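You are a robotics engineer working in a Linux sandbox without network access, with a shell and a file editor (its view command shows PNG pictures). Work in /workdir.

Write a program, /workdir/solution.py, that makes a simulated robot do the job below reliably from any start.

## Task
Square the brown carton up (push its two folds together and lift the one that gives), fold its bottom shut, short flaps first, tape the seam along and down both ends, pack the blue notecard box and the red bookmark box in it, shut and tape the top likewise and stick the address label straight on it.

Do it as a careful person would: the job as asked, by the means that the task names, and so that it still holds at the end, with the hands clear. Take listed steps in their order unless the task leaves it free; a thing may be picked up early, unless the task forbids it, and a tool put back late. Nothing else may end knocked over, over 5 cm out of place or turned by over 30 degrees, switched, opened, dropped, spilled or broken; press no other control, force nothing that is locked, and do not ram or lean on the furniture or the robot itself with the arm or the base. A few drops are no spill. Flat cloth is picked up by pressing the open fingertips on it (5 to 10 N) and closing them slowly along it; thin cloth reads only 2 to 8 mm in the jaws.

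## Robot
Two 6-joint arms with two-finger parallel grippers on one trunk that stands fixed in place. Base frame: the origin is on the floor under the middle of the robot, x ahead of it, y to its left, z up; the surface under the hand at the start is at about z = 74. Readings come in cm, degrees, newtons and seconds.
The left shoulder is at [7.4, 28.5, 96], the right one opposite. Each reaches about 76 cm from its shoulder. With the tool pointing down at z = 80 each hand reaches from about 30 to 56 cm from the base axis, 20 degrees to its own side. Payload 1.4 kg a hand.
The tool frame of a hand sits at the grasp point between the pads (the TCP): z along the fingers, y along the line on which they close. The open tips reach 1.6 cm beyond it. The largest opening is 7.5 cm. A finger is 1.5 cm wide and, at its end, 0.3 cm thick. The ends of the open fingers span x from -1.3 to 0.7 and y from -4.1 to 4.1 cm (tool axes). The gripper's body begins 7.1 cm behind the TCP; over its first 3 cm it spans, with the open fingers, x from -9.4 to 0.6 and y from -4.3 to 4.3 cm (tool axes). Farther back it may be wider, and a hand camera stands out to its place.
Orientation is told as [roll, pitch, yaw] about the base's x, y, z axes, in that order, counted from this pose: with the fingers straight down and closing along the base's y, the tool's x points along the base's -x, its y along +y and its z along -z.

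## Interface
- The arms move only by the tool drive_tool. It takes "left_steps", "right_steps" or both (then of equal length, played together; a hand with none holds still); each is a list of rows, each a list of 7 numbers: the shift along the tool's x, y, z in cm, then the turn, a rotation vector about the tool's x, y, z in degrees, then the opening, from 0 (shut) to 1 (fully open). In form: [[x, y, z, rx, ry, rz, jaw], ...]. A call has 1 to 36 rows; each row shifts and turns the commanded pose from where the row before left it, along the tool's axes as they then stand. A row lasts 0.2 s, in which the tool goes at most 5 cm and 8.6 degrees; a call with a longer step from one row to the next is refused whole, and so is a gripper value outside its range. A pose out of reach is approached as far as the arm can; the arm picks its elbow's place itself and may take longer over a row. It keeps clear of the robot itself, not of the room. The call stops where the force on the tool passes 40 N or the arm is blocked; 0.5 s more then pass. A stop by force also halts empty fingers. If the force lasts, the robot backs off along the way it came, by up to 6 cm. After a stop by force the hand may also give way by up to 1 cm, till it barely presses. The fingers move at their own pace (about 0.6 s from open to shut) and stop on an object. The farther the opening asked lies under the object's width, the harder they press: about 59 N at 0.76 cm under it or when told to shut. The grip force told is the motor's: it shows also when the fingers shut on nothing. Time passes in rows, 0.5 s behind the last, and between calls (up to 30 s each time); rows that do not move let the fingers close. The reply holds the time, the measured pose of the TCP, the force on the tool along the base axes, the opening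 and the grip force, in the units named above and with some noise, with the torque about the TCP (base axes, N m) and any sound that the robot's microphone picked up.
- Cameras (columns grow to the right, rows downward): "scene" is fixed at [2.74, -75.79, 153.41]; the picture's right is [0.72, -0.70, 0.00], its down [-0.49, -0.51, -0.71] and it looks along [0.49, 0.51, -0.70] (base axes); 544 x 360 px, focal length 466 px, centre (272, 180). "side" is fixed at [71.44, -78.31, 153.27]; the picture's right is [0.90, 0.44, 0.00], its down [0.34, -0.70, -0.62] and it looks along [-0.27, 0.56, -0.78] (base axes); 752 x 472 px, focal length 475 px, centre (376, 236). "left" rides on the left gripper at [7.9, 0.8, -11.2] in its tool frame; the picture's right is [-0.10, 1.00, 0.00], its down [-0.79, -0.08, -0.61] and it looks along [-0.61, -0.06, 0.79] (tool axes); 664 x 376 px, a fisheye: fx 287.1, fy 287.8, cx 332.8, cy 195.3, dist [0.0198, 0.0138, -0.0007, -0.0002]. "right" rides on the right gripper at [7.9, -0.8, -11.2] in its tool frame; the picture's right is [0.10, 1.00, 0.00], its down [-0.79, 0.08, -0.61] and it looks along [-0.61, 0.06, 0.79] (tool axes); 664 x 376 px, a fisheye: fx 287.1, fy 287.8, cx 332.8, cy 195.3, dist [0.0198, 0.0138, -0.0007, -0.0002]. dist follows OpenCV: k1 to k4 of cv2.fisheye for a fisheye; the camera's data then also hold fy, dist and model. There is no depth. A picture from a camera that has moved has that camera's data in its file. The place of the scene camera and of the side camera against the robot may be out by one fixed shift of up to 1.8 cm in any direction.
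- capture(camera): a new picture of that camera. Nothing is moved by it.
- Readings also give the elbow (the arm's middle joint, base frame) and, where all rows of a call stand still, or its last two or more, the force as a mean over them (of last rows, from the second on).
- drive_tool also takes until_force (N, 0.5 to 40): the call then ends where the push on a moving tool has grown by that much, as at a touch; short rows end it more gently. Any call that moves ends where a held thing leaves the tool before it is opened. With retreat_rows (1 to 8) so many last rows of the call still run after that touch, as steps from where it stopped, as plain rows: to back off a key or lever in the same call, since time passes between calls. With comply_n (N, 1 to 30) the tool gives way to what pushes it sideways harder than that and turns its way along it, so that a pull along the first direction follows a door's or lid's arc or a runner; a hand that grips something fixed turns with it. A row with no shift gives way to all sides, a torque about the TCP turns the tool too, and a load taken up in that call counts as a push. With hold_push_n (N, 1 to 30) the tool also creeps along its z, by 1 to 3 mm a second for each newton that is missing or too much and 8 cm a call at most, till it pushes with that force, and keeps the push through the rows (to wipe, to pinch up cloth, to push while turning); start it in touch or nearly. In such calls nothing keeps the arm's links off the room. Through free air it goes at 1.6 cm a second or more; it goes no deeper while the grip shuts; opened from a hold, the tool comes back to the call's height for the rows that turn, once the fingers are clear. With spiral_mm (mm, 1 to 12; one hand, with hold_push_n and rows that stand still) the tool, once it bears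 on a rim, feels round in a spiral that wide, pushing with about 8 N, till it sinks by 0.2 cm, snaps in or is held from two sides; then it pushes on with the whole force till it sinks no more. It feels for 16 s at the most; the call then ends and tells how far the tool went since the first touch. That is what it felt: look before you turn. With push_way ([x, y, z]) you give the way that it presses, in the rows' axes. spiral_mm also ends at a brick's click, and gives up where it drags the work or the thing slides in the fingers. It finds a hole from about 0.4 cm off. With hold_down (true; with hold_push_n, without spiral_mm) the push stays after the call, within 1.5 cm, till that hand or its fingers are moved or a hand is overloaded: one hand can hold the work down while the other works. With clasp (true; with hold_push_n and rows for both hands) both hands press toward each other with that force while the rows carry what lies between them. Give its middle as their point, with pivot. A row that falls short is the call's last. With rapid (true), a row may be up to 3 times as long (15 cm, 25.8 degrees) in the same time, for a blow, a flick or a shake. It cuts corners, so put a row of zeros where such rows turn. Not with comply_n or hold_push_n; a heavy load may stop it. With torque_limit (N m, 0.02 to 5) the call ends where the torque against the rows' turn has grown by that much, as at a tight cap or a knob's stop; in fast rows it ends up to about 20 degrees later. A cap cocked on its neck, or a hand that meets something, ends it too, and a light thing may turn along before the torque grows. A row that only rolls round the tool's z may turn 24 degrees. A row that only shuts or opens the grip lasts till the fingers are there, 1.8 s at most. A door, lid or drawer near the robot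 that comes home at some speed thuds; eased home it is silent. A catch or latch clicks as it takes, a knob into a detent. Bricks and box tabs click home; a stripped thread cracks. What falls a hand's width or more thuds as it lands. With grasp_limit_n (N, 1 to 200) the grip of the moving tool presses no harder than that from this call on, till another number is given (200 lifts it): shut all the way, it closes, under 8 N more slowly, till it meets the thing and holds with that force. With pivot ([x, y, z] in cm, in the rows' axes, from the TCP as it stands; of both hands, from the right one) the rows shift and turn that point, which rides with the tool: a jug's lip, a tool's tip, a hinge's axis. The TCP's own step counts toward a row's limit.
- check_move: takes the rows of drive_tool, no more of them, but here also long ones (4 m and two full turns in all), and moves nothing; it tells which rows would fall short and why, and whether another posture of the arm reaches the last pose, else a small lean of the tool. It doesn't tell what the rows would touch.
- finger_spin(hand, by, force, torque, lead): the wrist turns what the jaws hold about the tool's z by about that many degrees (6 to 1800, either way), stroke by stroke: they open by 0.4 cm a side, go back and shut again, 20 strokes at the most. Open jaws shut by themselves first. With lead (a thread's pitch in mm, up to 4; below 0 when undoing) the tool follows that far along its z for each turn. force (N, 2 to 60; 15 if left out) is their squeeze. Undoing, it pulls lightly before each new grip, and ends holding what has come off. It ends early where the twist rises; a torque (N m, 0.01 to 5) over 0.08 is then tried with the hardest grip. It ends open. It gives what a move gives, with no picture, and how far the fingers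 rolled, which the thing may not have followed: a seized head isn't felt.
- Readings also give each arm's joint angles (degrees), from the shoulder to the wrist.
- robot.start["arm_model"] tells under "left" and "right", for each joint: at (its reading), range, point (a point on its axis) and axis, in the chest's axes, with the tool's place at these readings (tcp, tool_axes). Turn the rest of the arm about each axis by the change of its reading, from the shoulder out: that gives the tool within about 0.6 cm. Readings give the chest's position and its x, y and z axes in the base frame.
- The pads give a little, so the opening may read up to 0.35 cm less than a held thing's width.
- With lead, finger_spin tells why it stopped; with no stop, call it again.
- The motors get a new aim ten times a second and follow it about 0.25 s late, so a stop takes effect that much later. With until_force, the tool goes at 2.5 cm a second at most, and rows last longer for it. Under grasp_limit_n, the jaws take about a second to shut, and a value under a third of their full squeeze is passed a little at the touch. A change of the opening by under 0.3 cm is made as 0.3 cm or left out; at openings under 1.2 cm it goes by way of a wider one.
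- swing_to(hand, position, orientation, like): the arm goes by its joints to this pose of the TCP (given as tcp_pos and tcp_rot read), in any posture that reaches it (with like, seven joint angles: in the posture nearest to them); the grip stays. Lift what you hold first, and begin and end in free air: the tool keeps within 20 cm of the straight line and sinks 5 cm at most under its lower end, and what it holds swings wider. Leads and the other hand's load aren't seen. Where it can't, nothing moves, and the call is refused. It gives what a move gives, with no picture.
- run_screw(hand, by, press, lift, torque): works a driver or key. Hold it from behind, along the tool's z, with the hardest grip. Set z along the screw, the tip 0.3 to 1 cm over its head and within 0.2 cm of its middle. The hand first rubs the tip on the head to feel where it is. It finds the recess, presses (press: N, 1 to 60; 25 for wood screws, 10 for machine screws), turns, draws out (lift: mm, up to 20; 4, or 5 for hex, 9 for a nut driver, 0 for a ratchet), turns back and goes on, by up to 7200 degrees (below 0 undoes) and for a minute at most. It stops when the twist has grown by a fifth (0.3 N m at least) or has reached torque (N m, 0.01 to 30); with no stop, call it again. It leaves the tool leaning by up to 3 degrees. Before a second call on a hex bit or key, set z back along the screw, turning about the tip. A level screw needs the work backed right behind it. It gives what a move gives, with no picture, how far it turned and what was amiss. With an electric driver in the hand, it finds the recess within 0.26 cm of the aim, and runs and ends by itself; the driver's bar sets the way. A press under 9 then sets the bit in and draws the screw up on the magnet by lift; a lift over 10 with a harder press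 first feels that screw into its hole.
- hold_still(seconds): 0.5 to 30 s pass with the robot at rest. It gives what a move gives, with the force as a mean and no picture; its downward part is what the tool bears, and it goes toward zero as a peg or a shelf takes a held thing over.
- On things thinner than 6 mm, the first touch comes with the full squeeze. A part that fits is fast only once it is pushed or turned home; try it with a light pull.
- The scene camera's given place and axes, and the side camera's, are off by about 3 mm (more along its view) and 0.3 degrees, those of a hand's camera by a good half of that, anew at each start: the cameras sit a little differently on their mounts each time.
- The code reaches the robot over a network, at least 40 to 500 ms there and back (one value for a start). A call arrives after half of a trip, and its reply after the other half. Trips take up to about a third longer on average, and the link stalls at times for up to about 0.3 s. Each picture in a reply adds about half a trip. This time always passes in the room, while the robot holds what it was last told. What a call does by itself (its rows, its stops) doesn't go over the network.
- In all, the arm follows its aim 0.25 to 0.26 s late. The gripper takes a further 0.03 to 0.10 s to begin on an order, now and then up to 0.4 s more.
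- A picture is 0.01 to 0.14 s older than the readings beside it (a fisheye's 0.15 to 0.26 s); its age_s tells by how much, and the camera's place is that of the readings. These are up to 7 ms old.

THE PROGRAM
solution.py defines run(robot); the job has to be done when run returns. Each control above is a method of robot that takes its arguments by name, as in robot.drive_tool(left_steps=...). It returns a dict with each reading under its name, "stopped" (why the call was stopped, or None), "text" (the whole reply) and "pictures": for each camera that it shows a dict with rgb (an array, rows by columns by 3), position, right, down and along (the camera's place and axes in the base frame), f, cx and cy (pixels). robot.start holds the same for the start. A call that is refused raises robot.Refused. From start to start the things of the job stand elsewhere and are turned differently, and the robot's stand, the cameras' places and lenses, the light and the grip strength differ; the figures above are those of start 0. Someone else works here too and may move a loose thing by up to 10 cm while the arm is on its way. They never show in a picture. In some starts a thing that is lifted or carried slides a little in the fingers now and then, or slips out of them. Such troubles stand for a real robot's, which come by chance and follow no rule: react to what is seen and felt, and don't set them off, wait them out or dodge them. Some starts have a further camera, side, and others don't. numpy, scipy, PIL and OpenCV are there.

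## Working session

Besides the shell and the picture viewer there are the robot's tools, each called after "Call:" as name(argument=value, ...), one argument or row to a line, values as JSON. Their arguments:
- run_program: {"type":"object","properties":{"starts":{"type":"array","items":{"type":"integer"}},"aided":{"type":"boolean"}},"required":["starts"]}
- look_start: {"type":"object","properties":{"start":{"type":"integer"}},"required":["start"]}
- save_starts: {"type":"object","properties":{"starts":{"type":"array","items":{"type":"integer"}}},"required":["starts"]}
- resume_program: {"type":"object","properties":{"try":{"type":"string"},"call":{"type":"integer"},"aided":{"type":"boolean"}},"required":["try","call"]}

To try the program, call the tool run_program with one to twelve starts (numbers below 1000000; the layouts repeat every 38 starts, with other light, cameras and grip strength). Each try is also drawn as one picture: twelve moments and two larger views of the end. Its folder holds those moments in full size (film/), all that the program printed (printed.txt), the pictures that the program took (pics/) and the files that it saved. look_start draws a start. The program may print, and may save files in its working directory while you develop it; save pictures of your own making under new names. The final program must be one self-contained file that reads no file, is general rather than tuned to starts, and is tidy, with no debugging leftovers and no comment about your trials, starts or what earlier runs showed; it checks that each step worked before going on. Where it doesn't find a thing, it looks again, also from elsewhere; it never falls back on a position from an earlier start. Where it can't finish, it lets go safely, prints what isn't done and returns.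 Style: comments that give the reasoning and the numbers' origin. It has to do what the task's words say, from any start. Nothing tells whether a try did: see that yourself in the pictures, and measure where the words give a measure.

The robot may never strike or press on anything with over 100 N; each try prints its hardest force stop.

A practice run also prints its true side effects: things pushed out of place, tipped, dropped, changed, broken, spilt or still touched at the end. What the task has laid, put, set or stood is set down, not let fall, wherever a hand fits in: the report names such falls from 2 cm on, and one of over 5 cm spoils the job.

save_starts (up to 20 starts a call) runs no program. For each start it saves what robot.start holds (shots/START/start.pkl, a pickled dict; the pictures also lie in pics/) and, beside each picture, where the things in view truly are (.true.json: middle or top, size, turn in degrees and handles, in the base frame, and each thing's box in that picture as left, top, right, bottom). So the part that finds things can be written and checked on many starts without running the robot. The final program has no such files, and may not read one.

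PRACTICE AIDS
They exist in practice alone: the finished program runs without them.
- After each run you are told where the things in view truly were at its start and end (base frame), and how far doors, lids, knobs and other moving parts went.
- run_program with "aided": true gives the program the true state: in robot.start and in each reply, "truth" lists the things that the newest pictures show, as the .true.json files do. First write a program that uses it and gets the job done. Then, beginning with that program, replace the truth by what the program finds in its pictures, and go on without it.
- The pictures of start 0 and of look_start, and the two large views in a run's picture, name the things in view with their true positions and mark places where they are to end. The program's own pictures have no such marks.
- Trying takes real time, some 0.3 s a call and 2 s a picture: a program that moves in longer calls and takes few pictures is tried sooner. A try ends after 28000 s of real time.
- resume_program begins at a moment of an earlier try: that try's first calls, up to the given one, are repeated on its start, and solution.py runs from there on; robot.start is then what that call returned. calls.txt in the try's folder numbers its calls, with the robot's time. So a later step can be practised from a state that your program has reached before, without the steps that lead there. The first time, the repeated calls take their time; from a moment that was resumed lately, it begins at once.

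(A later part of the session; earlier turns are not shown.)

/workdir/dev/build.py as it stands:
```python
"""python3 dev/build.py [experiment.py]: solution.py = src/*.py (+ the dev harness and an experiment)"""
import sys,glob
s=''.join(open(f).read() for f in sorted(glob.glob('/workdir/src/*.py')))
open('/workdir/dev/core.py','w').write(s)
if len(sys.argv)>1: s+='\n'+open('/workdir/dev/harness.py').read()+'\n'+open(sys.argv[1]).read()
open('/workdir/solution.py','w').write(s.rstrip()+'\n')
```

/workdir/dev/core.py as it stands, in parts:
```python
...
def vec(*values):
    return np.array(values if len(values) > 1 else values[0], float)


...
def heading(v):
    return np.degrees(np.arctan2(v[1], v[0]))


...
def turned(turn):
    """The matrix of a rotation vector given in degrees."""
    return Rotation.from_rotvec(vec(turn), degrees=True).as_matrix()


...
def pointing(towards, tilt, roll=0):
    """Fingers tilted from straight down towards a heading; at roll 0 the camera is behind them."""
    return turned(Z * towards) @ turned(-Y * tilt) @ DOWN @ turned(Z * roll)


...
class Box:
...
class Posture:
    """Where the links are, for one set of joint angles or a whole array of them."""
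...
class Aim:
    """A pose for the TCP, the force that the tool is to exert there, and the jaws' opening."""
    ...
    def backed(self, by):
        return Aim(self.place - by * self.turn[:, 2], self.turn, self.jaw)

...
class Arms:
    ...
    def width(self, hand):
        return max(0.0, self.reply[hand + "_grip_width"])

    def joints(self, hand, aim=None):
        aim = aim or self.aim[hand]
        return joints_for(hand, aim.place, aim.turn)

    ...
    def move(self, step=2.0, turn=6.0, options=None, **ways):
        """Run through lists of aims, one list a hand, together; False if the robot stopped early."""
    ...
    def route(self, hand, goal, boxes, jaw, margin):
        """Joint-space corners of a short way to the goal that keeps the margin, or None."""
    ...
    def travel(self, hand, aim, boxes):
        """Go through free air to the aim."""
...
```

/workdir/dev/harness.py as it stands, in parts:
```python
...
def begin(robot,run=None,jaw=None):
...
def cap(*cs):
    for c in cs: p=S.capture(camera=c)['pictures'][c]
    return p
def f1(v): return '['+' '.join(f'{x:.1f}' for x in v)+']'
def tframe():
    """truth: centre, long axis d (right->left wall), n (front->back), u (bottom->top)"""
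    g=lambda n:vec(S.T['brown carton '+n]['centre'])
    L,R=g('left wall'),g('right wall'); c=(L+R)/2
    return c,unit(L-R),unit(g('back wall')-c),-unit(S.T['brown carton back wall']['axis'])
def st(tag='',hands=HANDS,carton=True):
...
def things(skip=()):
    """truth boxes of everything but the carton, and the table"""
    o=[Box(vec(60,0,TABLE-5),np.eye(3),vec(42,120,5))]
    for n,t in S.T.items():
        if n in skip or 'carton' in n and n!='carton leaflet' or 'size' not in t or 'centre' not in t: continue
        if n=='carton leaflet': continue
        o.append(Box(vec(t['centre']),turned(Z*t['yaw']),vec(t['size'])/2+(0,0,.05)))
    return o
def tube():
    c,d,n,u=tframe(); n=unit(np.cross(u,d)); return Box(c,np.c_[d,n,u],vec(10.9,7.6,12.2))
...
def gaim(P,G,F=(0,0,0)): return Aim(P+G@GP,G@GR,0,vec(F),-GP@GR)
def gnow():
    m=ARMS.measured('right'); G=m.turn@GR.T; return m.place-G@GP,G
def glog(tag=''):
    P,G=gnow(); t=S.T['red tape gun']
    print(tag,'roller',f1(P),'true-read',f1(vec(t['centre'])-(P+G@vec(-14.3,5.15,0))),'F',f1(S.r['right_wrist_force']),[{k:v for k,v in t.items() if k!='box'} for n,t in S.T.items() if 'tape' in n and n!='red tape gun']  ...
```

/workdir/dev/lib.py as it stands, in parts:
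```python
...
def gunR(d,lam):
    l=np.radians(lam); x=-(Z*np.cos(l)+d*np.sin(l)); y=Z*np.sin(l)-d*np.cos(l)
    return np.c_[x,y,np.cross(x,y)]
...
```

View /workdir/runs/044_start21/film.png

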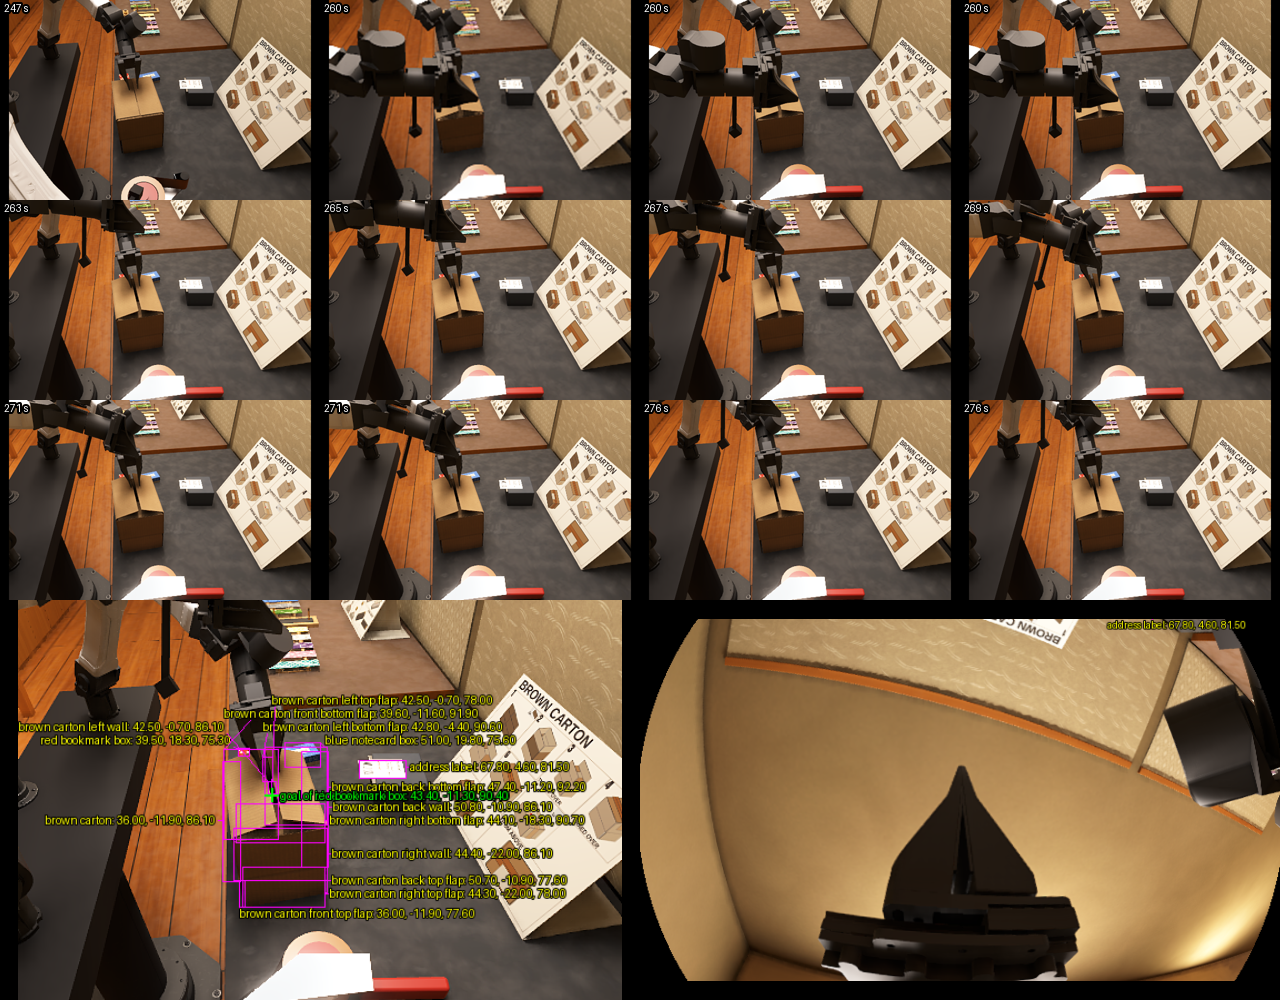

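```bash
cd /workdir; cat > x/e.py <<'E'
def run(robot):
    global GR
    a=begin(robot,41); st(''); h='right'
    GR=turned(Z*6)@GR; glog()
    c,d,n,u=tframe(); n=np.cross(d,Z); mid=vec(c[0],c[1],91.2)+Z*1.3
    W=things(['red tape gun'])+[Box(c-Z*3.5,turned(Z*heading(d)),vec(11,7.6,9))]
    def g(s,z,l,fd=0,fz=0): return gaim(mid+d*s+Z*z,lib.gunR(d,l),d*fd+Z*fz)
    def inhand():
        P,G=gnow(); t=S.T['red tape gun']; print('   in gun frame: centre',f1((vec(t['centre'])-P)@G-(-14.3,5.15,0)),'handle',f1((vec(t['handles'][0])-P)@G-(-23.6,3.45,0)),'w',a.width(h))
    a.move(left=replace(a.aim['left'],force=-Z*12))
    goal=a.joints(h,g(-18,-5.5,-3)); cs=a.route(h,goal,W,0,3)
    way=[]
    for p,q in zip(cs,cs[1:]):
        P=Posture(h,np.linspace(p,q,int(np.abs(p-q).max()/4)+2)[1:]); way+=[Aim(x,t,0) for x,t in zip(P.place,P.turn)]
    for k in range(0,len(way),4):
        a.move(right=way[k:k+4],step=3,turn=6); cap('scene'); inhand()
    a.move(right=[g(-17,3.5,0),g(-9,3.5,10)],step=2); cap('scene'); glog('over'); inhand()
    a.move(right=g(-9,1.1,10),step=1); cap('scene'); glog('touch')
    a.move(right=g(-9,1.1,10,0,-4),step=.7); cap('scene'); glog('press')
    a.move(right=g(-9,1.1,10,0,-9),step=.7); cap('scene'); glog('press'); st()
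    a.move(right=g(-4,1.1,10,1,-9),step=.7); cap('scene'); glog('roll'); st()
    a.move(right=g(-4,1.1,10,0,0),step=.7); glog('relax')
    a.move(right=g(-4,6,10,0,0),step=.7); cap('scene','side'); glog('lift'); st(); inhand()
E
python3 dev/build.py x/e.py; python3 dev/mock.py r41
```

```text
mock ok 14 calls 94 rows
```

Call:
resume_program(
  try="041_start21",
  call=138,
  aided=true,
)

```text
start 21: the program ran to its end; ended at 277 s after 27 calls; force stops 0; side effects: order carton front bottom is still touched; order gun is still touched; picture: runs/045_start21/film.png
truly, at the start (base frame, cm): brown carton middle [46.4, -8.5, 74.2], turned -83.0 degrees; blue notecard box middle [51.0, 19.8, 75.6], turned 103.0 degrees; brown carton inside top [42.2, -9.0, 81.6], turned -83.0 degrees; red bookmark box middle [39.8, 17.4, 75.3], turned -173.0 degrees; address label middle [67.8, 4.6, 81.5], turned -98.0 degrees; brown carton front bottom flap middle [38.0, -9.6, 74.2], turned to 0.0 degrees (shut 90.0, open 0.0); brown carton left bottom flap middle [37.9, -6.3, 74.8], turned to 0.0 degrees (shut 90.0, open 0.0); brown carton back bottom flap middle [39.8, -24.0, 75.1], turned to 0.0 degrees (shut 90.0, open 0.0); brown carton right bottom flap middle [40.6, -27.1, 74.4], turned to -0.0 degrees (shut 90.0, open 0.0); brown carton left wall middle [46.0, -5.3, 74.8], turned to 2.0 degrees (shut 90.0, open 0.0); brown carton back wall middle [48.3, -22.9, 75.1], turned to 178.0 degrees (shut 90.0, open 0.0); brown carton right wall middle [48.7, -26.1, 74.4], turned to 2.0 degrees (shut 90.0, open 0.0); brown carton left top flap middle [54.0, -4.2, 74.8], turned to 0.0 degrees (shut 90.0, open 0.0); brown carton front top flap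 middle [54.9, -7.4, 74.2], turned to 0.0 degrees (shut 90.0, open 0.0); brown carton back top flap middle [56.7, -21.8, 75.1], turned to 0.0 degrees (shut 90.0, open 0.0); brown carton right top flap middle [56.7, -25.1, 74.4], turned to -0.0 degrees (shut 90.0, open 0.0)
truly, at the end (base frame, cm): brown carton middle [36.0, -12.0, 86.1], turned -85.0 degrees; blue notecard box middle [51.0, 19.8, 75.6], turned 103.0 degrees; brown carton inside top [43.4, -11.4, 90.4], turned -85.0 degrees; red bookmark box middle [39.5, 18.3, 75.3], turned -172.0 degrees; address label middle [67.8, 4.6, 81.5], turned -98.0 degrees; brown carton left bottom flap middle [42.7, -4.5, 90.6], turned to 90.0 degrees (shut 90.0, open 0.0); brown carton front bottom flap middle [39.7, -11.7, 90.9], turned to 90.3 degrees (shut 90.0, open 0.0); brown carton back bottom flap middle [47.1, -11.2, 90.9], turned to 90.3 degrees (shut 90.0, open 0.0); red tape gun middle [45.2, -18.5, 112.1], turned -83.0 degrees; brown carton left wall middle [42.5, -0.8, 86.1], turned to 89.1 degrees (shut 90.0, open 0.0); brown carton back wall middle [50.8, -10.9, 86.1], turned to 90.9 degrees (shut 90.0, open 0.0); brown carton right bottom flap middle [44.1, -18.4, 90.6], turned to 90.0 degrees (shut 90.0, open 0.0); brown carton right wall middle [44.3, -22.1, 86.1], turned to 89.1 degrees (shut 90.0, open 0.0); brown carton left top flap middle [42.5, -0.8, 78.0], turned to 0.0 degrees (shut 90.0, open 0.0); brown carton front top flap middle [36.0, -12.0, 77.6], turned to 0.4 degrees (shut 90.0, open 0.0); brown carton back top flap middle [50.7, -10.9, 77.6], turned to 1.8 degrees (shut 90.0, open 0.0)
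truly, parts that move: brown carton front bottom flap turns from 90 (shut) to 0 (open) degrees: 0 at the start, 0 to 90.3 on the way, 90.3 at the end; brown carton left bottom flap turns from 90 (shut) to 0 (open) degrees: 0 at the start, 0 to 90 on the way, 90 at the end; brown carton back bottom flap turns from 90 (shut) to 0 (open) degrees: 0 at the start, 0 to 90.3 on the way, 90.3 at the end; brown carton right bottom flap turns from 90 (shut) to 0 (open) degrees: -0 at the start, -0 to 90 on the way, 90 at the end; brown carton left wall turns from 90 (shut) to 0 (open) degrees: 2 at the start, 2 to 89.1 on the way, 89.1 at the end; brown carton back wall turns from 90 (shut) to 0 (open) degrees: 178 at the start, 90.9 to 178 on the way, 90.9 at the end; brown carton right wall turns from 90 (shut) to 0 (open) degrees: 2 at the start, 2 to 89.1 on the way, 89.1 at the end; brown carton left top flap turns from 90 (shut) to 0 (open) degrees: 0 at the start, 0 to 0 on the way, 0 at the end
```

```bash
cd /workdir; ./lg 45;  ./vw 45 scene 6 44 -20 92 30 400
```

```text
 c[43.5 -11.5 86.1] hd95 dz0.00 th90 sh89 B:90,90,90,89 T:0,-0,-0,2 L[42.9 -8.6 91.5] e[0.2 -0.1 0.2] F[-0.4 -0.8 11.0] w2.7 R[38.3 -54.1 82.8] e[-0.2 0.2 -0.4] F[-0.4 0.3 -3.7] w2.2
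 roller [53.9 -41.6 84.1] true-read [0.7 0.2 -0.1] F [-0.4 0.3 -3.7] 
   in gun frame: centre [0.3 -0.3 -0.3] handle [0.3 -0.3 -0.4] w 2.18
   in gun frame: centre [0.4 -0.1 -0.4] handle [0.3 -0.2 -0.4] w 2.18
   in gun frame: centre [0.6 0.1 -0.6] handle [0.5 0.1 -0.5] w 2.18
   in gun frame: centre [0.8 0.3 -0.5] handle [0.8 0.3 -0.5] w 2.18
   in gun frame: centre [1.2 0.2 -0.4] handle [1.2 0.1 -0.4] w 2.18
   in gun frame: centre [1.4 0.2 -0.4] handle [1.4 0.1 -0.4] w 2.18
over roller [44.1 -20.4 95.7] true-read [0.8 -0.4 -1.4] F [-0.2 -1.5 -4.7] 
   in gun frame: centre [1.5 0.2 -0.8] handle [1.5 -0.2 -0.6] w 2.18
touch roller [44.6 -20.4 93.7] true-read [0.8 -0.3 -1.4] F [0.0 0.2 -1.8] 
press roller [44.3 -20.3 93.5] true-read [0.8 -0.4 -1.3] F [-1.4 -0.8 -2.6] 
press roller [44.1 -20.4 93.3] true-read [0.9 -0.3 -1.0] F [-1.1 0.0 4.1] 
 c[43.4 -11.5 86.1] hd95 dz0.00 th90 sh89 B:90,90,90,90 T:0,-0,0,2 L[42.8 -8.4 91.3] e[0.1 0.1 0.0] F[0.9 -0.3 11.8] w2.7 R[45.9 -20.2 113.1] e[0.1 0.1 -0.4] F[-1.1 0.0 4.1] w2.2
roll roller [43.8 -15.6 93.2] true-read [1.1 -0.8 -1.0] F [-0.3 -0.7 3.5] 
 c[43.4 -11.5 86.1] hd95 dz0.00 th90 sh89 B:90,90,90,90 T:0,-0,0,2 L[42.8 -8.4 91.3] e[0.1 0.1 0.0] F[-0.4 0.1 12.4] w2.7 R[45.5 -15.3 113.1] e[0.2 0.0 -0.4] F[-0.3 -0.7 3.5] w2.2
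relax roller [44.0 -15.7 93.6] true-read [0.9 -0.4 -1.4] F [1.4 0.7 -2.5] 
lift roller [44.1 -15.5 98.4] true-read [0.9 -0.4 -1.3] F [-0.1 -0.2 -4.3] 
 c[43.4 -11.5 86.1] hd95 dz0.00 th90 sh89 B:90,90,90,90 T:0,-0,0,2 L[42.8 -8.4 91.3] e[0.0 0.1 0.0] F[-0.4 0.0 12.3] w2.7 R[45.6 -15.4 118.3] e[0.3 -0.1 -0.0] F[-0.1 -0.2 -4.3] w2.2
   in gun frame: centre [1.4 0.2 -0.9] handle [1.5 -0.2 -0.8] w 2.18
```

View /workdir/v/a.png

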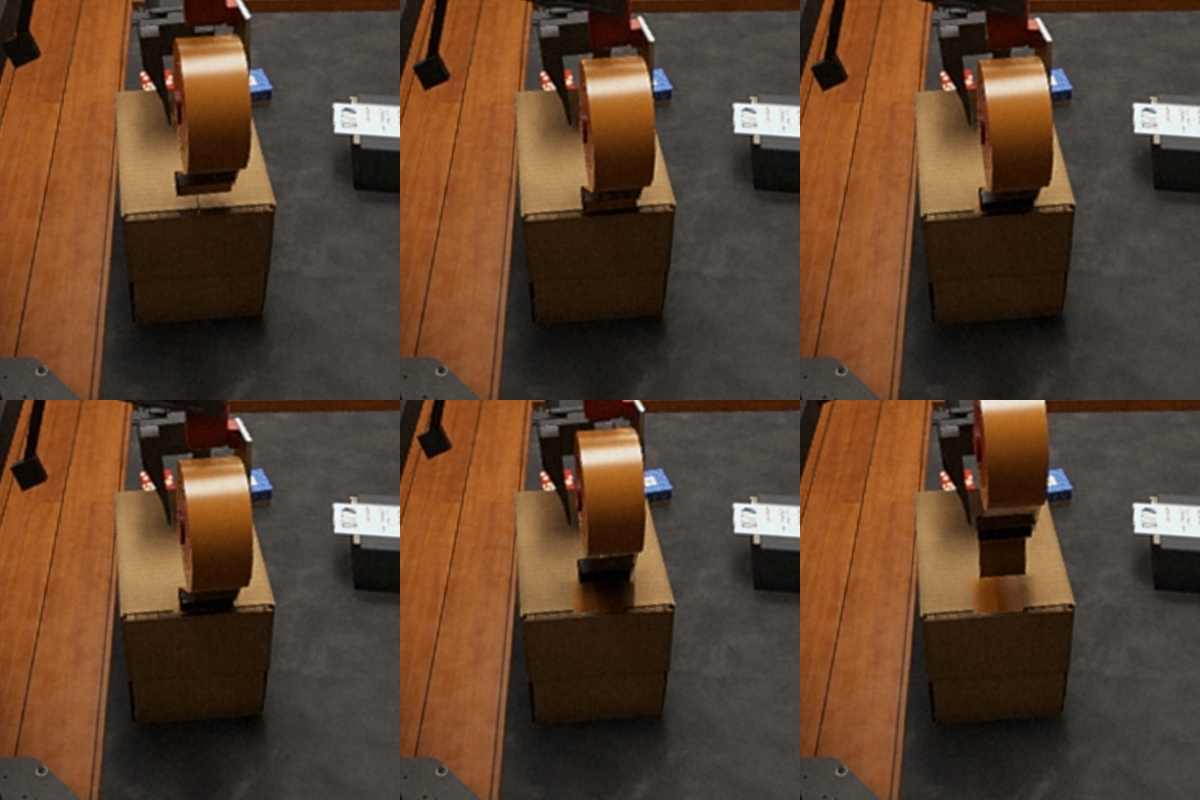

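```bash
cd /workdir
cat > x/e.py <<'E'
def run(robot):
    global GR
    a=begin(robot,41); st(''); h='right'
    GR=turned(Z*6)@GR; glog()
    c,d,n,u=tframe(); n=np.cross(d,Z); mid=vec(c[0],c[1],91.2)+Z*1.3-X*.7
    W=things(['red tape gun'])+[Box(c-Z*3.5,turned(Z*heading(d)),vec(11,7.6,9))]
    def g(s,z,l,fd=0,fz=0): return gaim(mid+d*s+Z*z,lib.gunR(d,l),d*fd+Z*fz)
    a.move(left=replace(a.aim['left'],force=-Z*12))
    a.travel(h,g(-16,-5,-35),W); cap('scene'); glog('pre')
    a.move(right=g(-11.5,-5,-35,1),step=1); cap('scene'); glog('touch')
    a.move(right=g(-11.5,-5,-35,5),step=.7); cap('scene'); glog('press')
    a.move(right=g(-11.5,-2,-30,5),step=.7); cap('scene'); glog('up'); st()
    a.move(right=[g(-11.5,0,-20,4),g(-11,1.6,-10,2)],step=.7); cap('scene'); glog('edge')
    a.move(right=[g(-8.5,1.4,0,1,0),g(-8,1.1,5,0,-6)],step=.7); cap('scene'); glog('top'); st()
    a.move(right=g(-4,1.1,10,1,-6),step=.7); cap('scene','side'); glog('roll'); st()
E
python3 dev/build.py x/e.py; python3 dev/mock.py r41
```

```text
mock ok 8 calls 80 rows
```

Call:
resume_program(
  try="041_start21",
  call=138,
  aided=true,
)

```text
start 21: the program ran to its end; ended at 270 s after 16 calls; force stops 0; side effects: order carton back bottom is still touched; order carton front bottom is still touched; order gun is still touched; picture: runs/046_start21/film.png
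truly, at the start (base frame, cm): brown carton middle [46.4, -8.5, 74.2], turned -83.0 degrees; blue notecard box middle [51.0, 19.8, 75.6], turned 103.0 degrees; brown carton inside top [42.2, -9.0, 81.6], turned -83.0 degrees; red bookmark box middle [39.8, 17.4, 75.3], turned -173.0 degrees; address label middle [67.8, 4.6, 81.5], turned -98.0 degrees; brown carton front bottom flap middle [38.0, -9.6, 74.2], turned to 0.0 degrees (shut 90.0, open 0.0); brown carton left bottom flap middle [37.9, -6.3, 74.8], turned to 0.0 degrees (shut 90.0, open 0.0); brown carton back bottom flap middle [39.8, -24.0, 75.1], turned to 0.0 degrees (shut 90.0, open 0.0); brown carton right bottom flap middle [40.6, -27.1, 74.4], turned to -0.0 degrees (shut 90.0, open 0.0); brown carton left wall middle [46.0, -5.3, 74.8], turned to 2.0 degrees (shut 90.0, open 0.0); brown carton back wall middle [48.3, -22.9, 75.1], turned to 178.0 degrees (shut 90.0, open 0.0); brown carton right wall middle [48.7, -26.1, 74.4], turned to 2.0 degrees (shut 90.0, open 0.0); brown carton left top flap middle [54.0, -4.2, 74.8], turned to 0.0 degrees (shut 90.0, open 0.0); brown carton front top flap middle [54.9, -7.4, 74.2], turned to 0.0 degrees (shut 90.0, open 0.0); brown carton back top flap middle [56.7, -21.8, 75.1], turned to 0.0 degrees (shut 90.0, open 0.0); brown carton right top flap middle [56.7, -25.1, 74.4], turned to -0.0 degrees (shut 90.0, open 0.0)
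truly, at the end (base frame, cm): brown carton middle [36.0, -12.0, 86.1], turned -85.0 degrees; blue notecard box middle [51.0, 19.8, 75.6], turned 103.0 degrees; brown carton inside top [43.4, -11.3, 90.4], turned -85.0 degrees; red bookmark box middle [39.5, 18.3, 75.3], turned -172.0 degrees; address label middle [67.8, 4.6, 81.5], turned -98.0 degrees; brown carton left bottom flap middle [42.8, -4.4, 90.6], turned to 90.0 degrees (shut 90.0, open 0.0); brown carton front bottom flap middle [39.7, -11.6, 90.9], turned to 90.3 degrees (shut 90.0, open 0.0); brown carton back bottom flap middle [47.2, -11.1, 91.0], turned to 89.6 degrees (shut 90.0, open 0.0); red tape gun middle [44.4, -18.6, 107.3], turned -84.0 degrees; brown carton left wall middle [42.5, -0.7, 86.1], turned to 89.5 degrees (shut 90.0, open 0.0); brown carton back wall middle [50.8, -10.7, 86.1], turned to 90.5 degrees (shut 90.0, open 0.0); brown carton right bottom flap middle [44.1, -18.3, 90.6], turned to 90.0 degrees (shut 90.0, open 0.0); brown carton right wall middle [44.4, -22.0, 86.1], turned to 89.5 degrees (shut 90.0, open 0.0); brown carton left top flap middle [42.5, -0.7, 78.0], turned to 0.0 degrees (shut 90.0, open 0.0); brown carton front top flap middle [36.0, -12.0, 77.6], turned to 0.1 degrees (shut 90.0, open 0.0); brown carton back top flap middle [50.7, -10.7, 77.6], turned to 1.9 degrees (shut 90.0, open 0.0)
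truly, parts that move: brown carton front bottom flap turns from 90 (shut) to 0 (open) degrees: 0 at the start, 0 to 90.3 on the way, 90.3 at the end; brown carton left bottom flap turns from 90 (shut) to 0 (open) degrees: 0 at the start, 0 to 90 on the way, 90 at the end; brown carton back bottom flap turns from 90 (shut) to 0 (open) degrees: 0 at the start, 0 to 89.6 on the way, 89.6 at the end; brown carton right bottom flap turns from 90 (shut) to 0 (open) degrees: -0 at the start, -0 to 90 on the way, 90 at the end; brown carton left wall turns from 90 (shut) to 0 (open) degrees: 2 at the start, 2 to 89.5 on the way, 89.5 at the end; brown carton back wall turns from 90 (shut) to 0 (open) degrees: 178 at the start, 90.5 to 178 on the way, 90.5 at the end; brown carton right wall turns from 90 (shut) to 0 (open) degrees: 2 at the start, 2 to 89.5 on the way, 89.5 at the end; brown carton left top flap turns from 90 (shut) to 0 (open) degrees: 0 at the start, 0 to 0 on the way, 0 at the end
```

```bash
cd /workdir; ./lg 46;  ./vw 46 scene 6 44 -20 89 26 400
```

```text
 c[43.5 -11.5 86.1] hd95 dz0.00 th90 sh89 B:90,90,90,89 T:0,-0,-0,2 L[42.9 -8.6 91.5] e[0.2 -0.1 0.2] F[-0.4 -0.8 11.0] w2.7 R[38.3 -54.1 82.8] e[-0.2 0.2 -0.4] F[-0.4 0.3 -3.7] w2.2
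 roller [53.9 -41.6 84.1] true-read [0.7 0.2 -0.1] F [-0.4 0.3 -3.7] 
pre roller [44.4 -27.7 87.4] true-read [0.4 0.1 -0.8] F [1.1 -0.8 -4.9] 
touch roller [44.3 -23.3 87.3] true-read [0.4 0.0 -0.9] F [1.8 -2.1 -2.6] 
press roller [44.1 -23.0 87.4] true-read [0.4 -0.2 -0.9] F [0.2 -4.9 -4.0] 
up roller [43.9 -23.0 90.1] true-read [0.4 -0.2 -1.0] F [0.9 -4.2 -5.2] 
 c[43.5 -11.5 86.1] hd95 dz0.00 th90 sh89 B:90,90,90,89 T:0,-0,0,2 L[42.9 -8.4 91.3] e[0.1 0.1 0.0] F[-1.2 -0.4 10.9] w2.7 R[46.6 -35.6 105.4] e[0.2 -0.0 -0.3] F[0.9 -4.2 -5.2] w2.2
edge roller [43.3 -20.3 94.2] true-read [0.5 -0.1 -1.3] F [-1.8 -0.5 -6.2] 
top roller [43.1 -18.9 93.5] true-read [0.8 -0.3 -1.1] F [0.1 -0.4 2.3] 
 c[43.5 -11.3 86.1] hd95 dz0.00 th90 sh90 B:90,90,90,90 T:0,-0,0,2 L[42.8 -8.4 91.3] e[0.1 0.1 0.0] F[-0.5 -0.7 12.4] w2.7 R[45.0 -20.8 113.3] e[-0.2 0.2 -0.1] F[0.1 -0.4 2.3] w2.2
roll roller [43.0 -15.3 93.4] true-read [1.0 -0.7 -1.1] F [-1.1 -2.2 0.8] 
 c[43.5 -11.3 86.1] hd95 dz0.00 th90 sh90 B:90,90,90,90 T:0,-0,0,2 L[42.8 -8.4 91.3] e[0.1 0.1 0.0] F[-0.2 0.6 11.9] w2.7 R[44.8 -15.2 113.3] e[0.1 0.1 -0.2] F[-1.1 -2.2 0.8] w2.2
```

View /workdir/v/a.png

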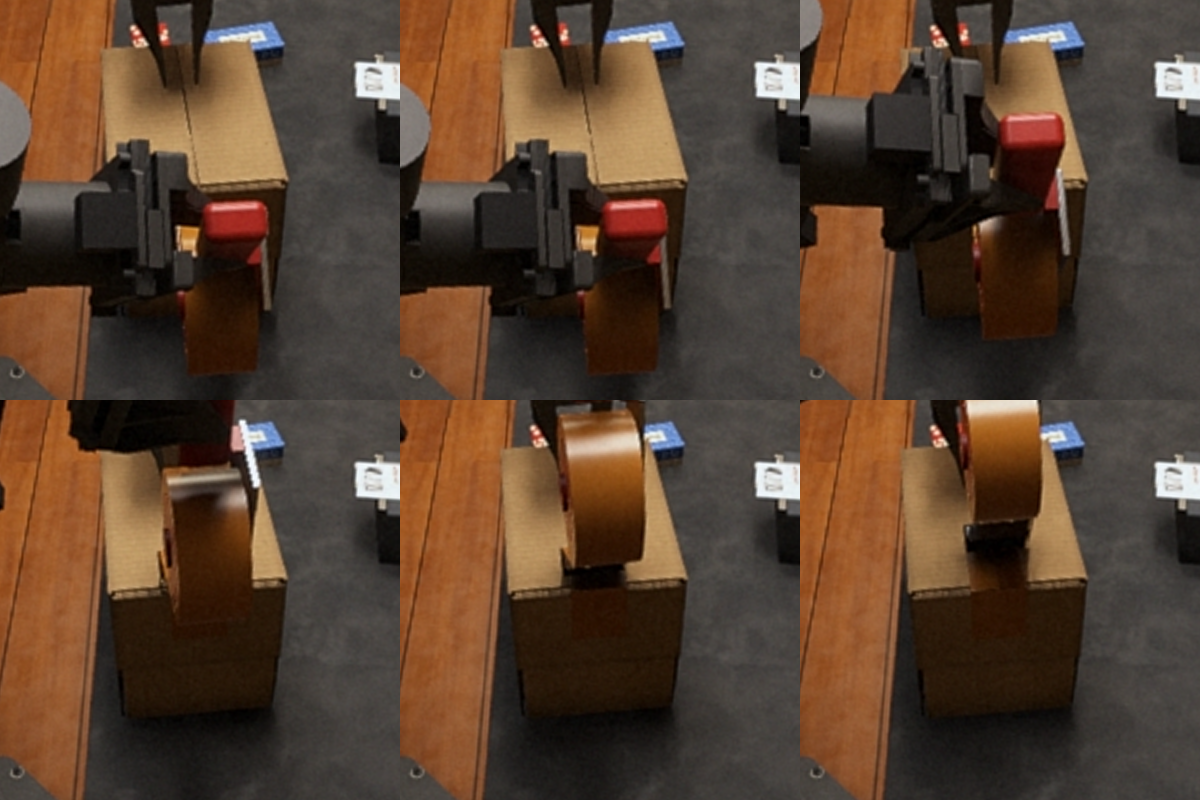

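```bash
cd /workdir; tail -3 runs/046_start21/calls.txt
cat > x/e.py <<'E'
def run(robot):
    global GR
    a=begin(robot,46); st(''); h='right'
    GR=turned(Z*6)@GR; glog()
    if a.width(h)<1: return
    c,d,n,u=tframe(); n=np.cross(d,Z); mid=vec(c[0],c[1],91.2)+Z*1.3-X*.7
    def g(s,z,l,fd=0,fz=0): return gaim(mid+d*s+Z*z,lib.gunR(d,l),d*fd+Z*fz)
    L=a.aim['left']; a.move(left=[replace(L,force=0*Z),L.backed(4)],step=1); cap('scene'); st('left off')
    a.travel('left',Aim(vec(28,42,100),pointing(0,10),0),things()+[tube()]); cap('side')
    a.move(right=g(2,1.1,25,1,-6),step=.7); cap('side'); glog('mid'); st()
    a.move(right=g(9.5,1.1,50,1,-6),step=.7); cap('side'); glog('end'); st()
    a.move(right=[g(10,1.1,52,1,-2),g(12.5,.8,55,1,0)],step=.7); cap('side'); glog('beyond'); st()
    a.move(right=[g(12.4,-2,55,0,-1)],step=.7); cap('side'); glog('down'); st()
    a.move(right=[g(11.7,-5,55,-1,-1)],step=.7); cap('side'); glog('down'); st()
    a.move(right=[g(12,-5.5,40,0,-1)],step=.7); cap('side'); glog('tilt'); st()
    a.move(right=[g(13,-6,25,0,-1)],step=.7); cap('side'); glog('tilt'); st()
    a.move(right=[g(17,-6,25,0,0)],step=.7); cap('side'); glog('away'); st()
E
python3 dev/build.py x/e.py; python3 dev/mock.py r46
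```

```text
152 269.2 s drive_tool
153 269.3 s capture
154 269.5 s capturemock ok 10 calls 105 rows
```

Call:
resume_program(
  try="046_start21",
  call=154,
  aided=true,
)

```text
start 21: the program ran to its end; ended at 299 s after 20 calls; force stops 0; side effects: order gun is still touched; picture: runs/047_start21/film.png
truly, at the start (base frame, cm): brown carton middle [46.4, -8.5, 74.2], turned -83.0 degrees; blue notecard box middle [51.0, 19.8, 75.6], turned 103.0 degrees; brown carton inside top [42.2, -9.0, 81.6], turned -83.0 degrees; red bookmark box middle [39.8, 17.4, 75.3], turned -173.0 degrees; address label middle [67.8, 4.6, 81.5], turned -98.0 degrees; brown carton front bottom flap middle [38.0, -9.6, 74.2], turned to 0.0 degrees (shut 90.0, open 0.0); brown carton left bottom flap middle [37.9, -6.3, 74.8], turned to 0.0 degrees (shut 90.0, open 0.0); brown carton back bottom flap middle [39.8, -24.0, 75.1], turned to 0.0 degrees (shut 90.0, open 0.0); brown carton right bottom flap middle [40.6, -27.1, 74.4], turned to -0.0 degrees (shut 90.0, open 0.0); brown carton left wall middle [46.0, -5.3, 74.8], turned to 2.0 degrees (shut 90.0, open 0.0); brown carton back wall middle [48.3, -22.9, 75.1], turned to 178.0 degrees (shut 90.0, open 0.0); brown carton right wall middle [48.7, -26.1, 74.4], turned to 2.0 degrees (shut 90.0, open 0.0); brown carton left top flap middle [54.0, -4.2, 74.8], turned to 0.0 degrees (shut 90.0, open 0.0); brown carton front top flap middle [54.9, -7.4, 74.2], turned to 0.0 degrees (shut 90.0, open 0.0); brown carton back top flap middle [56.7, -21.8, 75.1], turned to 0.0 degrees (shut 90.0, open 0.0); brown carton right top flap middle [56.7, -25.1, 74.4], turned to -0.0 degrees (shut 90.0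, open 0.0)
truly, at the end (base frame, cm): brown carton middle [36.2, -14.0, 86.1], turned -86.0 degrees; blue notecard box middle [51.0, 19.8, 75.6], turned 103.0 degrees; brown carton inside top [43.6, -13.5, 90.4], turned -86.0 degrees; red bookmark box middle [39.5, 18.3, 75.3], turned -172.0 degrees; address label middle [67.8, 4.6, 81.5], turned -98.0 degrees; red tape gun middle [43.4, 6.2, 100.4], turned -79.0 degrees; brown carton left bottom flap middle [43.2, -6.6, 90.6], turned to 90.0 degrees (shut 90.0, open 0.0); brown carton left wall middle [43.0, -2.9, 86.1], turned to 89.6 degrees (shut 90.0, open 0.0); brown carton back bottom flap middle [47.4, -13.3, 91.0], turned to 89.9 degrees (shut 90.0, open 0.0); brown carton front bottom flap middle [39.9, -13.7, 90.9], turned to 90.3 degrees (shut 90.0, open 0.0); brown carton left top flap middle [43.0, -2.9, 78.0], turned to 0.0 degrees (shut 90.0, open 0.0); brown carton back wall middle [51.1, -13.1, 86.1], turned to 90.4 degrees (shut 90.0, open 0.0); brown carton right bottom flap middle [44.1, -20.5, 90.6], turned to 90.0 degrees (shut 90.0, open 0.0); brown carton back top flap middle [51.0, -13.1, 77.6], turned to 1.4 degrees (shut 90.0, open 0.0); brown carton front top flap middle [36.2, -14.0, 77.6], turned to 0.0 degrees (shut 90.0, open 0.0); brown carton right wall middle [44.4, -24.2, 86.1], turned to 89.6 degrees (shut 90.0, open 0.0)
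truly, parts that move: brown carton front bottom flap turns from 90 (shut) to 0 (open) degrees: 0 at the start, 0 to 90.3 on the way, 90.3 at the end; brown carton left bottom flap turns from 90 (shut) to 0 (open) degrees: 0 at the start, 0 to 90 on the way, 90 at the end; brown carton back bottom flap turns from 90 (shut) to 0 (open) degrees: 0 at the start, 0 to 89.9 on the way, 89.9 at the end; brown carton right bottom flap turns from 90 (shut) to 0 (open) degrees: -0 at the start, -0 to 90 on the way, 90 at the end; brown carton left wall turns from 90 (shut) to 0 (open) degrees: 2 at the start, 2 to 89.6 on the way, 89.6 at the end; brown carton back wall turns from 90 (shut) to 0 (open) degrees: 178 at the start, 90.4 to 178 on the way, 90.4 at the end; brown carton right wall turns from 90 (shut) to 0 (open) degrees: 2 at the start, 2 to 89.6 on the way, 89.6 at the end; brown carton left top flap turns from 90 (shut) to 0 (open) degrees: 0 at the start, 0 to 0 on the way, 0 at the end
```

```bash
cd /workdir; ./lg 47;  ./vw 47 side 8 43 0 90 20 320
```

```text
 c[43.5 -11.3 86.1] hd95 dz0.00 th90 sh90 B:90,90,90,90 T:0,-0,0,2 L[42.8 -8.5 91.3] e[0.0 0.1 0.0] F[-0.7 -0.6 12.9] w2.7 R[44.8 -15.2 113.3] e[0.1 0.1 -0.2] F[-0.5 -0.9 1.8] w2.2
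 roller [43.1 -15.3 93.4] true-read [1.2 -0.6 -1.1] F [-0.5 -0.9 1.8] 
left off c[43.5 -11.3 86.1] hd95 dz0.00 th90 sh90 B:90,90,90,90 T:0,-0,0,2 L[42.5 -5.5 93.6] e[0.0 -0.0 -0.2] F[0.3 -1.1 0.4] w2.7 R[44.8 -15.2 113.3] e[0.1 0.1 -0.2] F[-0.3 -1.8 2.3] w2.2
mid roller [42.3 -9.5 93.1] true-read [1.6 -0.7 -1.1] F [-1.4 -1.1 0.0] 
 c[43.5 -11.3 86.1] hd95 dz0.00 th90 sh90 B:90,90,90,90 T:0,-0,-0,2 L[28.3 42.0 98.5] e[0.0 -0.0 0.0] F[0.1 -0.6 1.2] w0.0 R[43.8 -4.1 112.2] e[0.1 0.0 -0.6] F[-1.4 -1.1 0.0] w2.2
end roller [42.3 -0.7 92.6] true-read [2.4 -0.7 -1.0] F [-2.0 -3.8 -0.3] 
 c[43.5 -11.3 86.1] hd95 dz0.00 th90 sh90 B:90,90,90,90 T:0,-0,0,2 L[28.3 42.0 98.5] e[0.0 0.0 0.0] F[-0.3 0.0 -0.4] w0.0 R[42.7 11.6 108.3] e[0.4 0.6 -0.6] F[-2.0 -3.8 -0.3] w2.2
beyond roller [41.9 1.9 93.0] true-read [2.6 -0.5 -1.1] F [-1.2 -0.1 -3.5] 
 c[43.5 -11.3 86.1] hd95 dz0.00 th90 sh90 B:90,90,90,90 T:0,-0,0,2 L[28.3 42.0 98.5] e[0.0 0.0 0.0] F[0.0 0.3 0.4] w0.0 R[42.2 15.7 107.5] e[0.3 0.5 0.1] F[-1.2 -0.1 -3.5] w2.2
down roller [41.9 1.7 89.3] true-read [2.6 -0.6 -1.1] F [0.3 -0.5 -4.7] 
 c[43.5 -11.7 86.1] hd95 dz0.00 th90 sh90 B:90,90,90,90 T:0,-0,0,2 L[28.3 42.0 98.5] e[0.0 0.0 0.0] F[-0.3 -1.2 -0.7] w0.0 R[42.3 15.7 103.6] e[0.3 0.5 -1.0] F[0.3 -0.5 -4.7] w2.2
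down roller [41.7 0.0 87.1] true-read [2.5 -0.4 -1.1] F [-0.2 2.2 -3.6] 
 c[43.6 -12.4 86.1] hd94 dz0.00 th90 sh90 B:90,90,90,90 T:0,-0,0,1 L[28.3 42.0 98.5] e[0.0 0.0 0.0] F[0.1 0.4 -0.5] w0.0 R[42.4 14.5 100.9] e[0.4 0.0 -0.7] F[-0.2 2.2 -3.6] w2.2
tilt roller [41.6 0.9 86.3] true-read [2.1 -0.6 -1.3] F [0.9 4.7 -4.0] 
 c[43.7 -13.5 86.1] hd94 dz0.00 th90 sh90 B:90,90,90,90 T:0,-0,0,1 L[28.3 42.0 98.5] e[0.0 0.0 0.0] F[-0.4 -1.0 -1.1] w0.0 R[42.5 11.0 103.4] e[0.2 0.4 -0.8] F[0.9 4.7 -4.0] w2.2
tilt roller [41.4 1.7 85.7] true-read [1.8 -0.6 -1.4] F [0.6 0.8 -4.3] 
 c[43.7 -13.5 86.1] hd94 dz0.00 th90 sh90 B:90,90,90,90 T:0,-0,0,1 L[28.3 42.0 98.5] e[0.0 0.0 0.0] F[0.0 0.0 0.1] w0.0 R[42.9 7.2 104.9] e[0.2 0.4 -0.9] F[0.6 0.8 -4.3] w2.2
away roller [41.3 5.6 86.6] true-read [2.0 -0.8 -1.3] F [-0.8 -2.2 -4.8] 
 c[43.7 -13.5 86.1] hd94 dz0.00 th90 sh90 B:90,90,90,90 T:0,-0,0,1 L[28.3 42.0 98.5] e[0.0 0.0 0.0] F[-0.4 0.1 -0.3] w0.0 R[42.6 10.8 105.8] e[0.3 0.0 0.1] F[-0.8 -2.2 -4.8] w2.2
```

View /workdir/v/a.png

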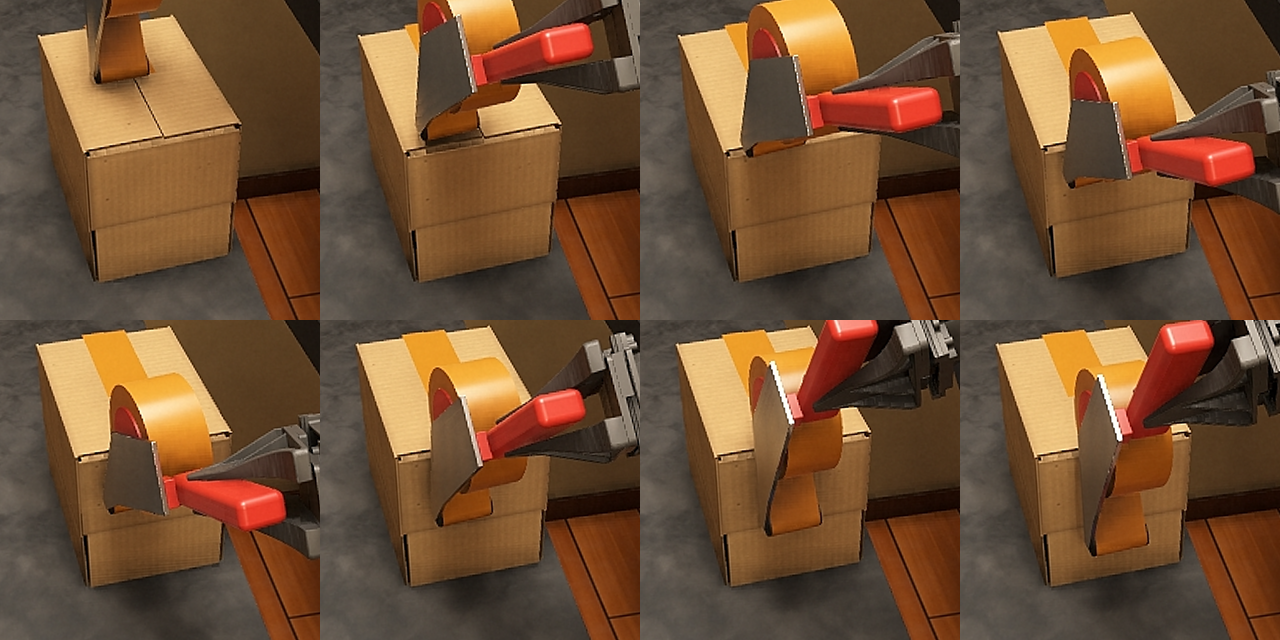

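```bash
cd /workdir; tail -2 runs/047_start21/calls.txt; cat > x/e.py <<'E'
def run(robot):
    global GR
    a=begin(robot,47); st(''); h='right'
    GR=turned(Z*6)@GR; glog()
    if a.width(h)<1: return
    c,d,n,u=tframe(); n=np.cross(d,Z); mid=vec(c[0],c[1],91.2)+Z*1.3-X*1.7
    def g(s,z,l,fd=0,fz=0): return gaim(mid+d*s+Z*z,lib.gunR(d,l),d*fd+Z*fz)
    a.move(right=[g(22,-8,15,0,0)],step=.7); cap('side'); glog('away'); st()
    a.move(right=[g(24,-8,-10,0,0)],step=.7); cap('side'); glog('away'); st()
    a.travel('left',Aim(vec(42,36,92),pointing(-75,70),1),things()+[tube()]); cap('left')
    a.move(right=[g(22,8,0,0,0)],step=1.5); cap('side','left'); glog('away'); st()
E
python3 dev/build.py x/e.py; python3 dev/mock.py r47
```

```text
173 299.1 s drive_tool
174 299.2 s captureTraceback (most recent call last):
  File "/workdir/dev/mock.py", line 45, in <module>
    runpy.run_path('/workdir/solution.py',run_name='sol')['run'](m); print('mock ok',m.n,'calls',m.rows,'rows',file=sys.stderr)
    ~~~~~~~~~~~~~~~~~~~~~~~~~~~~~~~~~~~~~~~~~~~~~~~~~~~~~~~~~~~~^^^
  File "/workdir/solution.py", line 489, in run
    a.travel('left',Aim(vec(42,36,92),pointing(-75,70),1),things()+[tube()]); cap('left')
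    ~~~~~~~~^^^^^^^^^^^^^^^^^^^^^^^^^^^^^^^^^^^^^^^^^^^^^^^^^^^^^^^^^^^^^^^^
  File "/workdir/solution.py", line 369, in travel
    raise GiveUp(f"the {hand} hand cannot reach {aim.place.round()}")
sol.GiveUp: the left hand cannot reach [42. 36. 92.]
```

```bash
cd /workdir; sed -i "s/Aim(vec(42,36,92),pointing(-75,70),1)/Aim(vec(52,30,92),pointing(-60,55),1)/" x/e.py; python3 dev/build.py x/e.py; python3 dev/mock.py r47
```

```text
mock ok 4 calls 34 rows
```

Call:
resume_program(
  try="047_start21",
  call=174,
  aided=true,
)

```text
start 21: the program ran to its end; ended at 310 s after 9 calls; force stops 0; side effects: order gun is still touched; picture: runs/048_start21/film.png
truly, at the start (base frame, cm): brown carton middle [46.4, -8.5, 74.2], turned -83.0 degrees; blue notecard box middle [51.0, 19.8, 75.6], turned 103.0 degrees; brown carton inside top [42.2, -9.0, 81.6], turned -83.0 degrees; red bookmark box middle [39.8, 17.4, 75.3], turned -173.0 degrees; address label middle [67.8, 4.6, 81.5], turned -98.0 degrees; brown carton front bottom flap middle [38.0, -9.6, 74.2], turned to 0.0 degrees (shut 90.0, open 0.0); brown carton left bottom flap middle [37.9, -6.3, 74.8], turned to 0.0 degrees (shut 90.0, open 0.0); brown carton back bottom flap middle [39.8, -24.0, 75.1], turned to 0.0 degrees (shut 90.0, open 0.0); brown carton right bottom flap middle [40.6, -27.1, 74.4], turned to -0.0 degrees (shut 90.0, open 0.0); brown carton left wall middle [46.0, -5.3, 74.8], turned to 2.0 degrees (shut 90.0, open 0.0); brown carton back wall middle [48.3, -22.9, 75.1], turned to 178.0 degrees (shut 90.0, open 0.0); brown carton right wall middle [48.7, -26.1, 74.4], turned to 2.0 degrees (shut 90.0, open 0.0); brown carton left top flap middle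 [54.0, -4.2, 74.8], turned to 0.0 degrees (shut 90.0, open 0.0); brown carton front top flap middle [54.9, -7.4, 74.2], turned to 0.0 degrees (shut 90.0, open 0.0); brown carton back top flap middle [56.7, -21.8, 75.1], turned to 0.0 degrees (shut 90.0, open 0.0); brown carton right top flap middle [56.7, -25.1, 74.4], turned to -0.0 degrees (shut 90.0, open 0.0)
truly, at the end (base frame, cm): brown carton middle [36.2, -14.1, 86.1], turned -86.0 degrees; blue notecard box middle [51.0, 19.8, 75.6], turned 103.0 degrees; brown carton inside top [43.7, -13.6, 90.4], turned -86.0 degrees; red bookmark box middle [39.5, 18.3, 75.3], turned -172.0 degrees; address label middle [67.8, 4.6, 81.5], turned -98.0 degrees; red tape gun middle [42.8, 2.6, 113.4], turned -52.0 degrees; brown carton left bottom flap middle [43.2, -6.7, 90.6], turned to 90.0 degrees (shut 90.0, open 0.0); brown carton front bottom flap middle [39.9, -13.9, 90.9], turned to 90.3 degrees (shut 90.0, open 0.0); brown carton back bottom flap middle [47.4, -13.5, 91.0], turned to 89.9 degrees (shut 90.0, open 0.0); brown carton left wall middle [43.0, -3.0, 86.1], turned to 89.6 degrees (shut 90.0, open 0.0); label feeder middle [71.2, 4.1, 77.7], turned -98.0 degrees; brown carton left top flap middle [43.0, -3.0, 78.0], turned to 0.0 degrees (shut 90.0, open 0.0); brown carton right bottom flap middle [44.2, -20.6, 90.6], turned to 90.0 degrees (shut 90.0, open 0.0); brown carton back wall middle [51.1, -13.2, 86.1], turned to 90.4 degrees (shut 90.0, open 0.0); brown carton right wall middle [44.4, -24.3, 86.1], turned to 89.6 degrees (shut 90.0, open 0.0)
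truly, parts that move: brown carton front bottom flap turns from 90 (shut) to 0 (open) degrees: 0 at the start, 0 to 90.3 on the way, 90.3 at the end; brown carton left bottom flap turns from 90 (shut) to 0 (open) degrees: 0 at the start, 0 to 90 on the way, 90 at the end; brown carton back bottom flap turns from 90 (shut) to 0 (open) degrees: 0 at the start, 0 to 89.9 on the way, 89.9 at the end; brown carton right bottom flap turns from 90 (shut) to 0 (open) degrees: -0 at the start, -0 to 90 on the way, 90 at the end; brown carton left wall turns from 90 (shut) to 0 (open) degrees: 2 at the start, 2 to 89.6 on the way, 89.6 at the end; brown carton back wall turns from 90 (shut) to 0 (open) degrees: 178 at the start, 90.4 to 178 on the way, 90.4 at the end; brown carton right wall turns from 90 (shut) to 0 (open) degrees: 2 at the start, 2 to 89.6 on the way, 89.6 at the end; brown carton left top flap turns from 90 (shut) to 0 (open) degrees: 0 at the start, 0 to 0 on the way, 0 at the end
```

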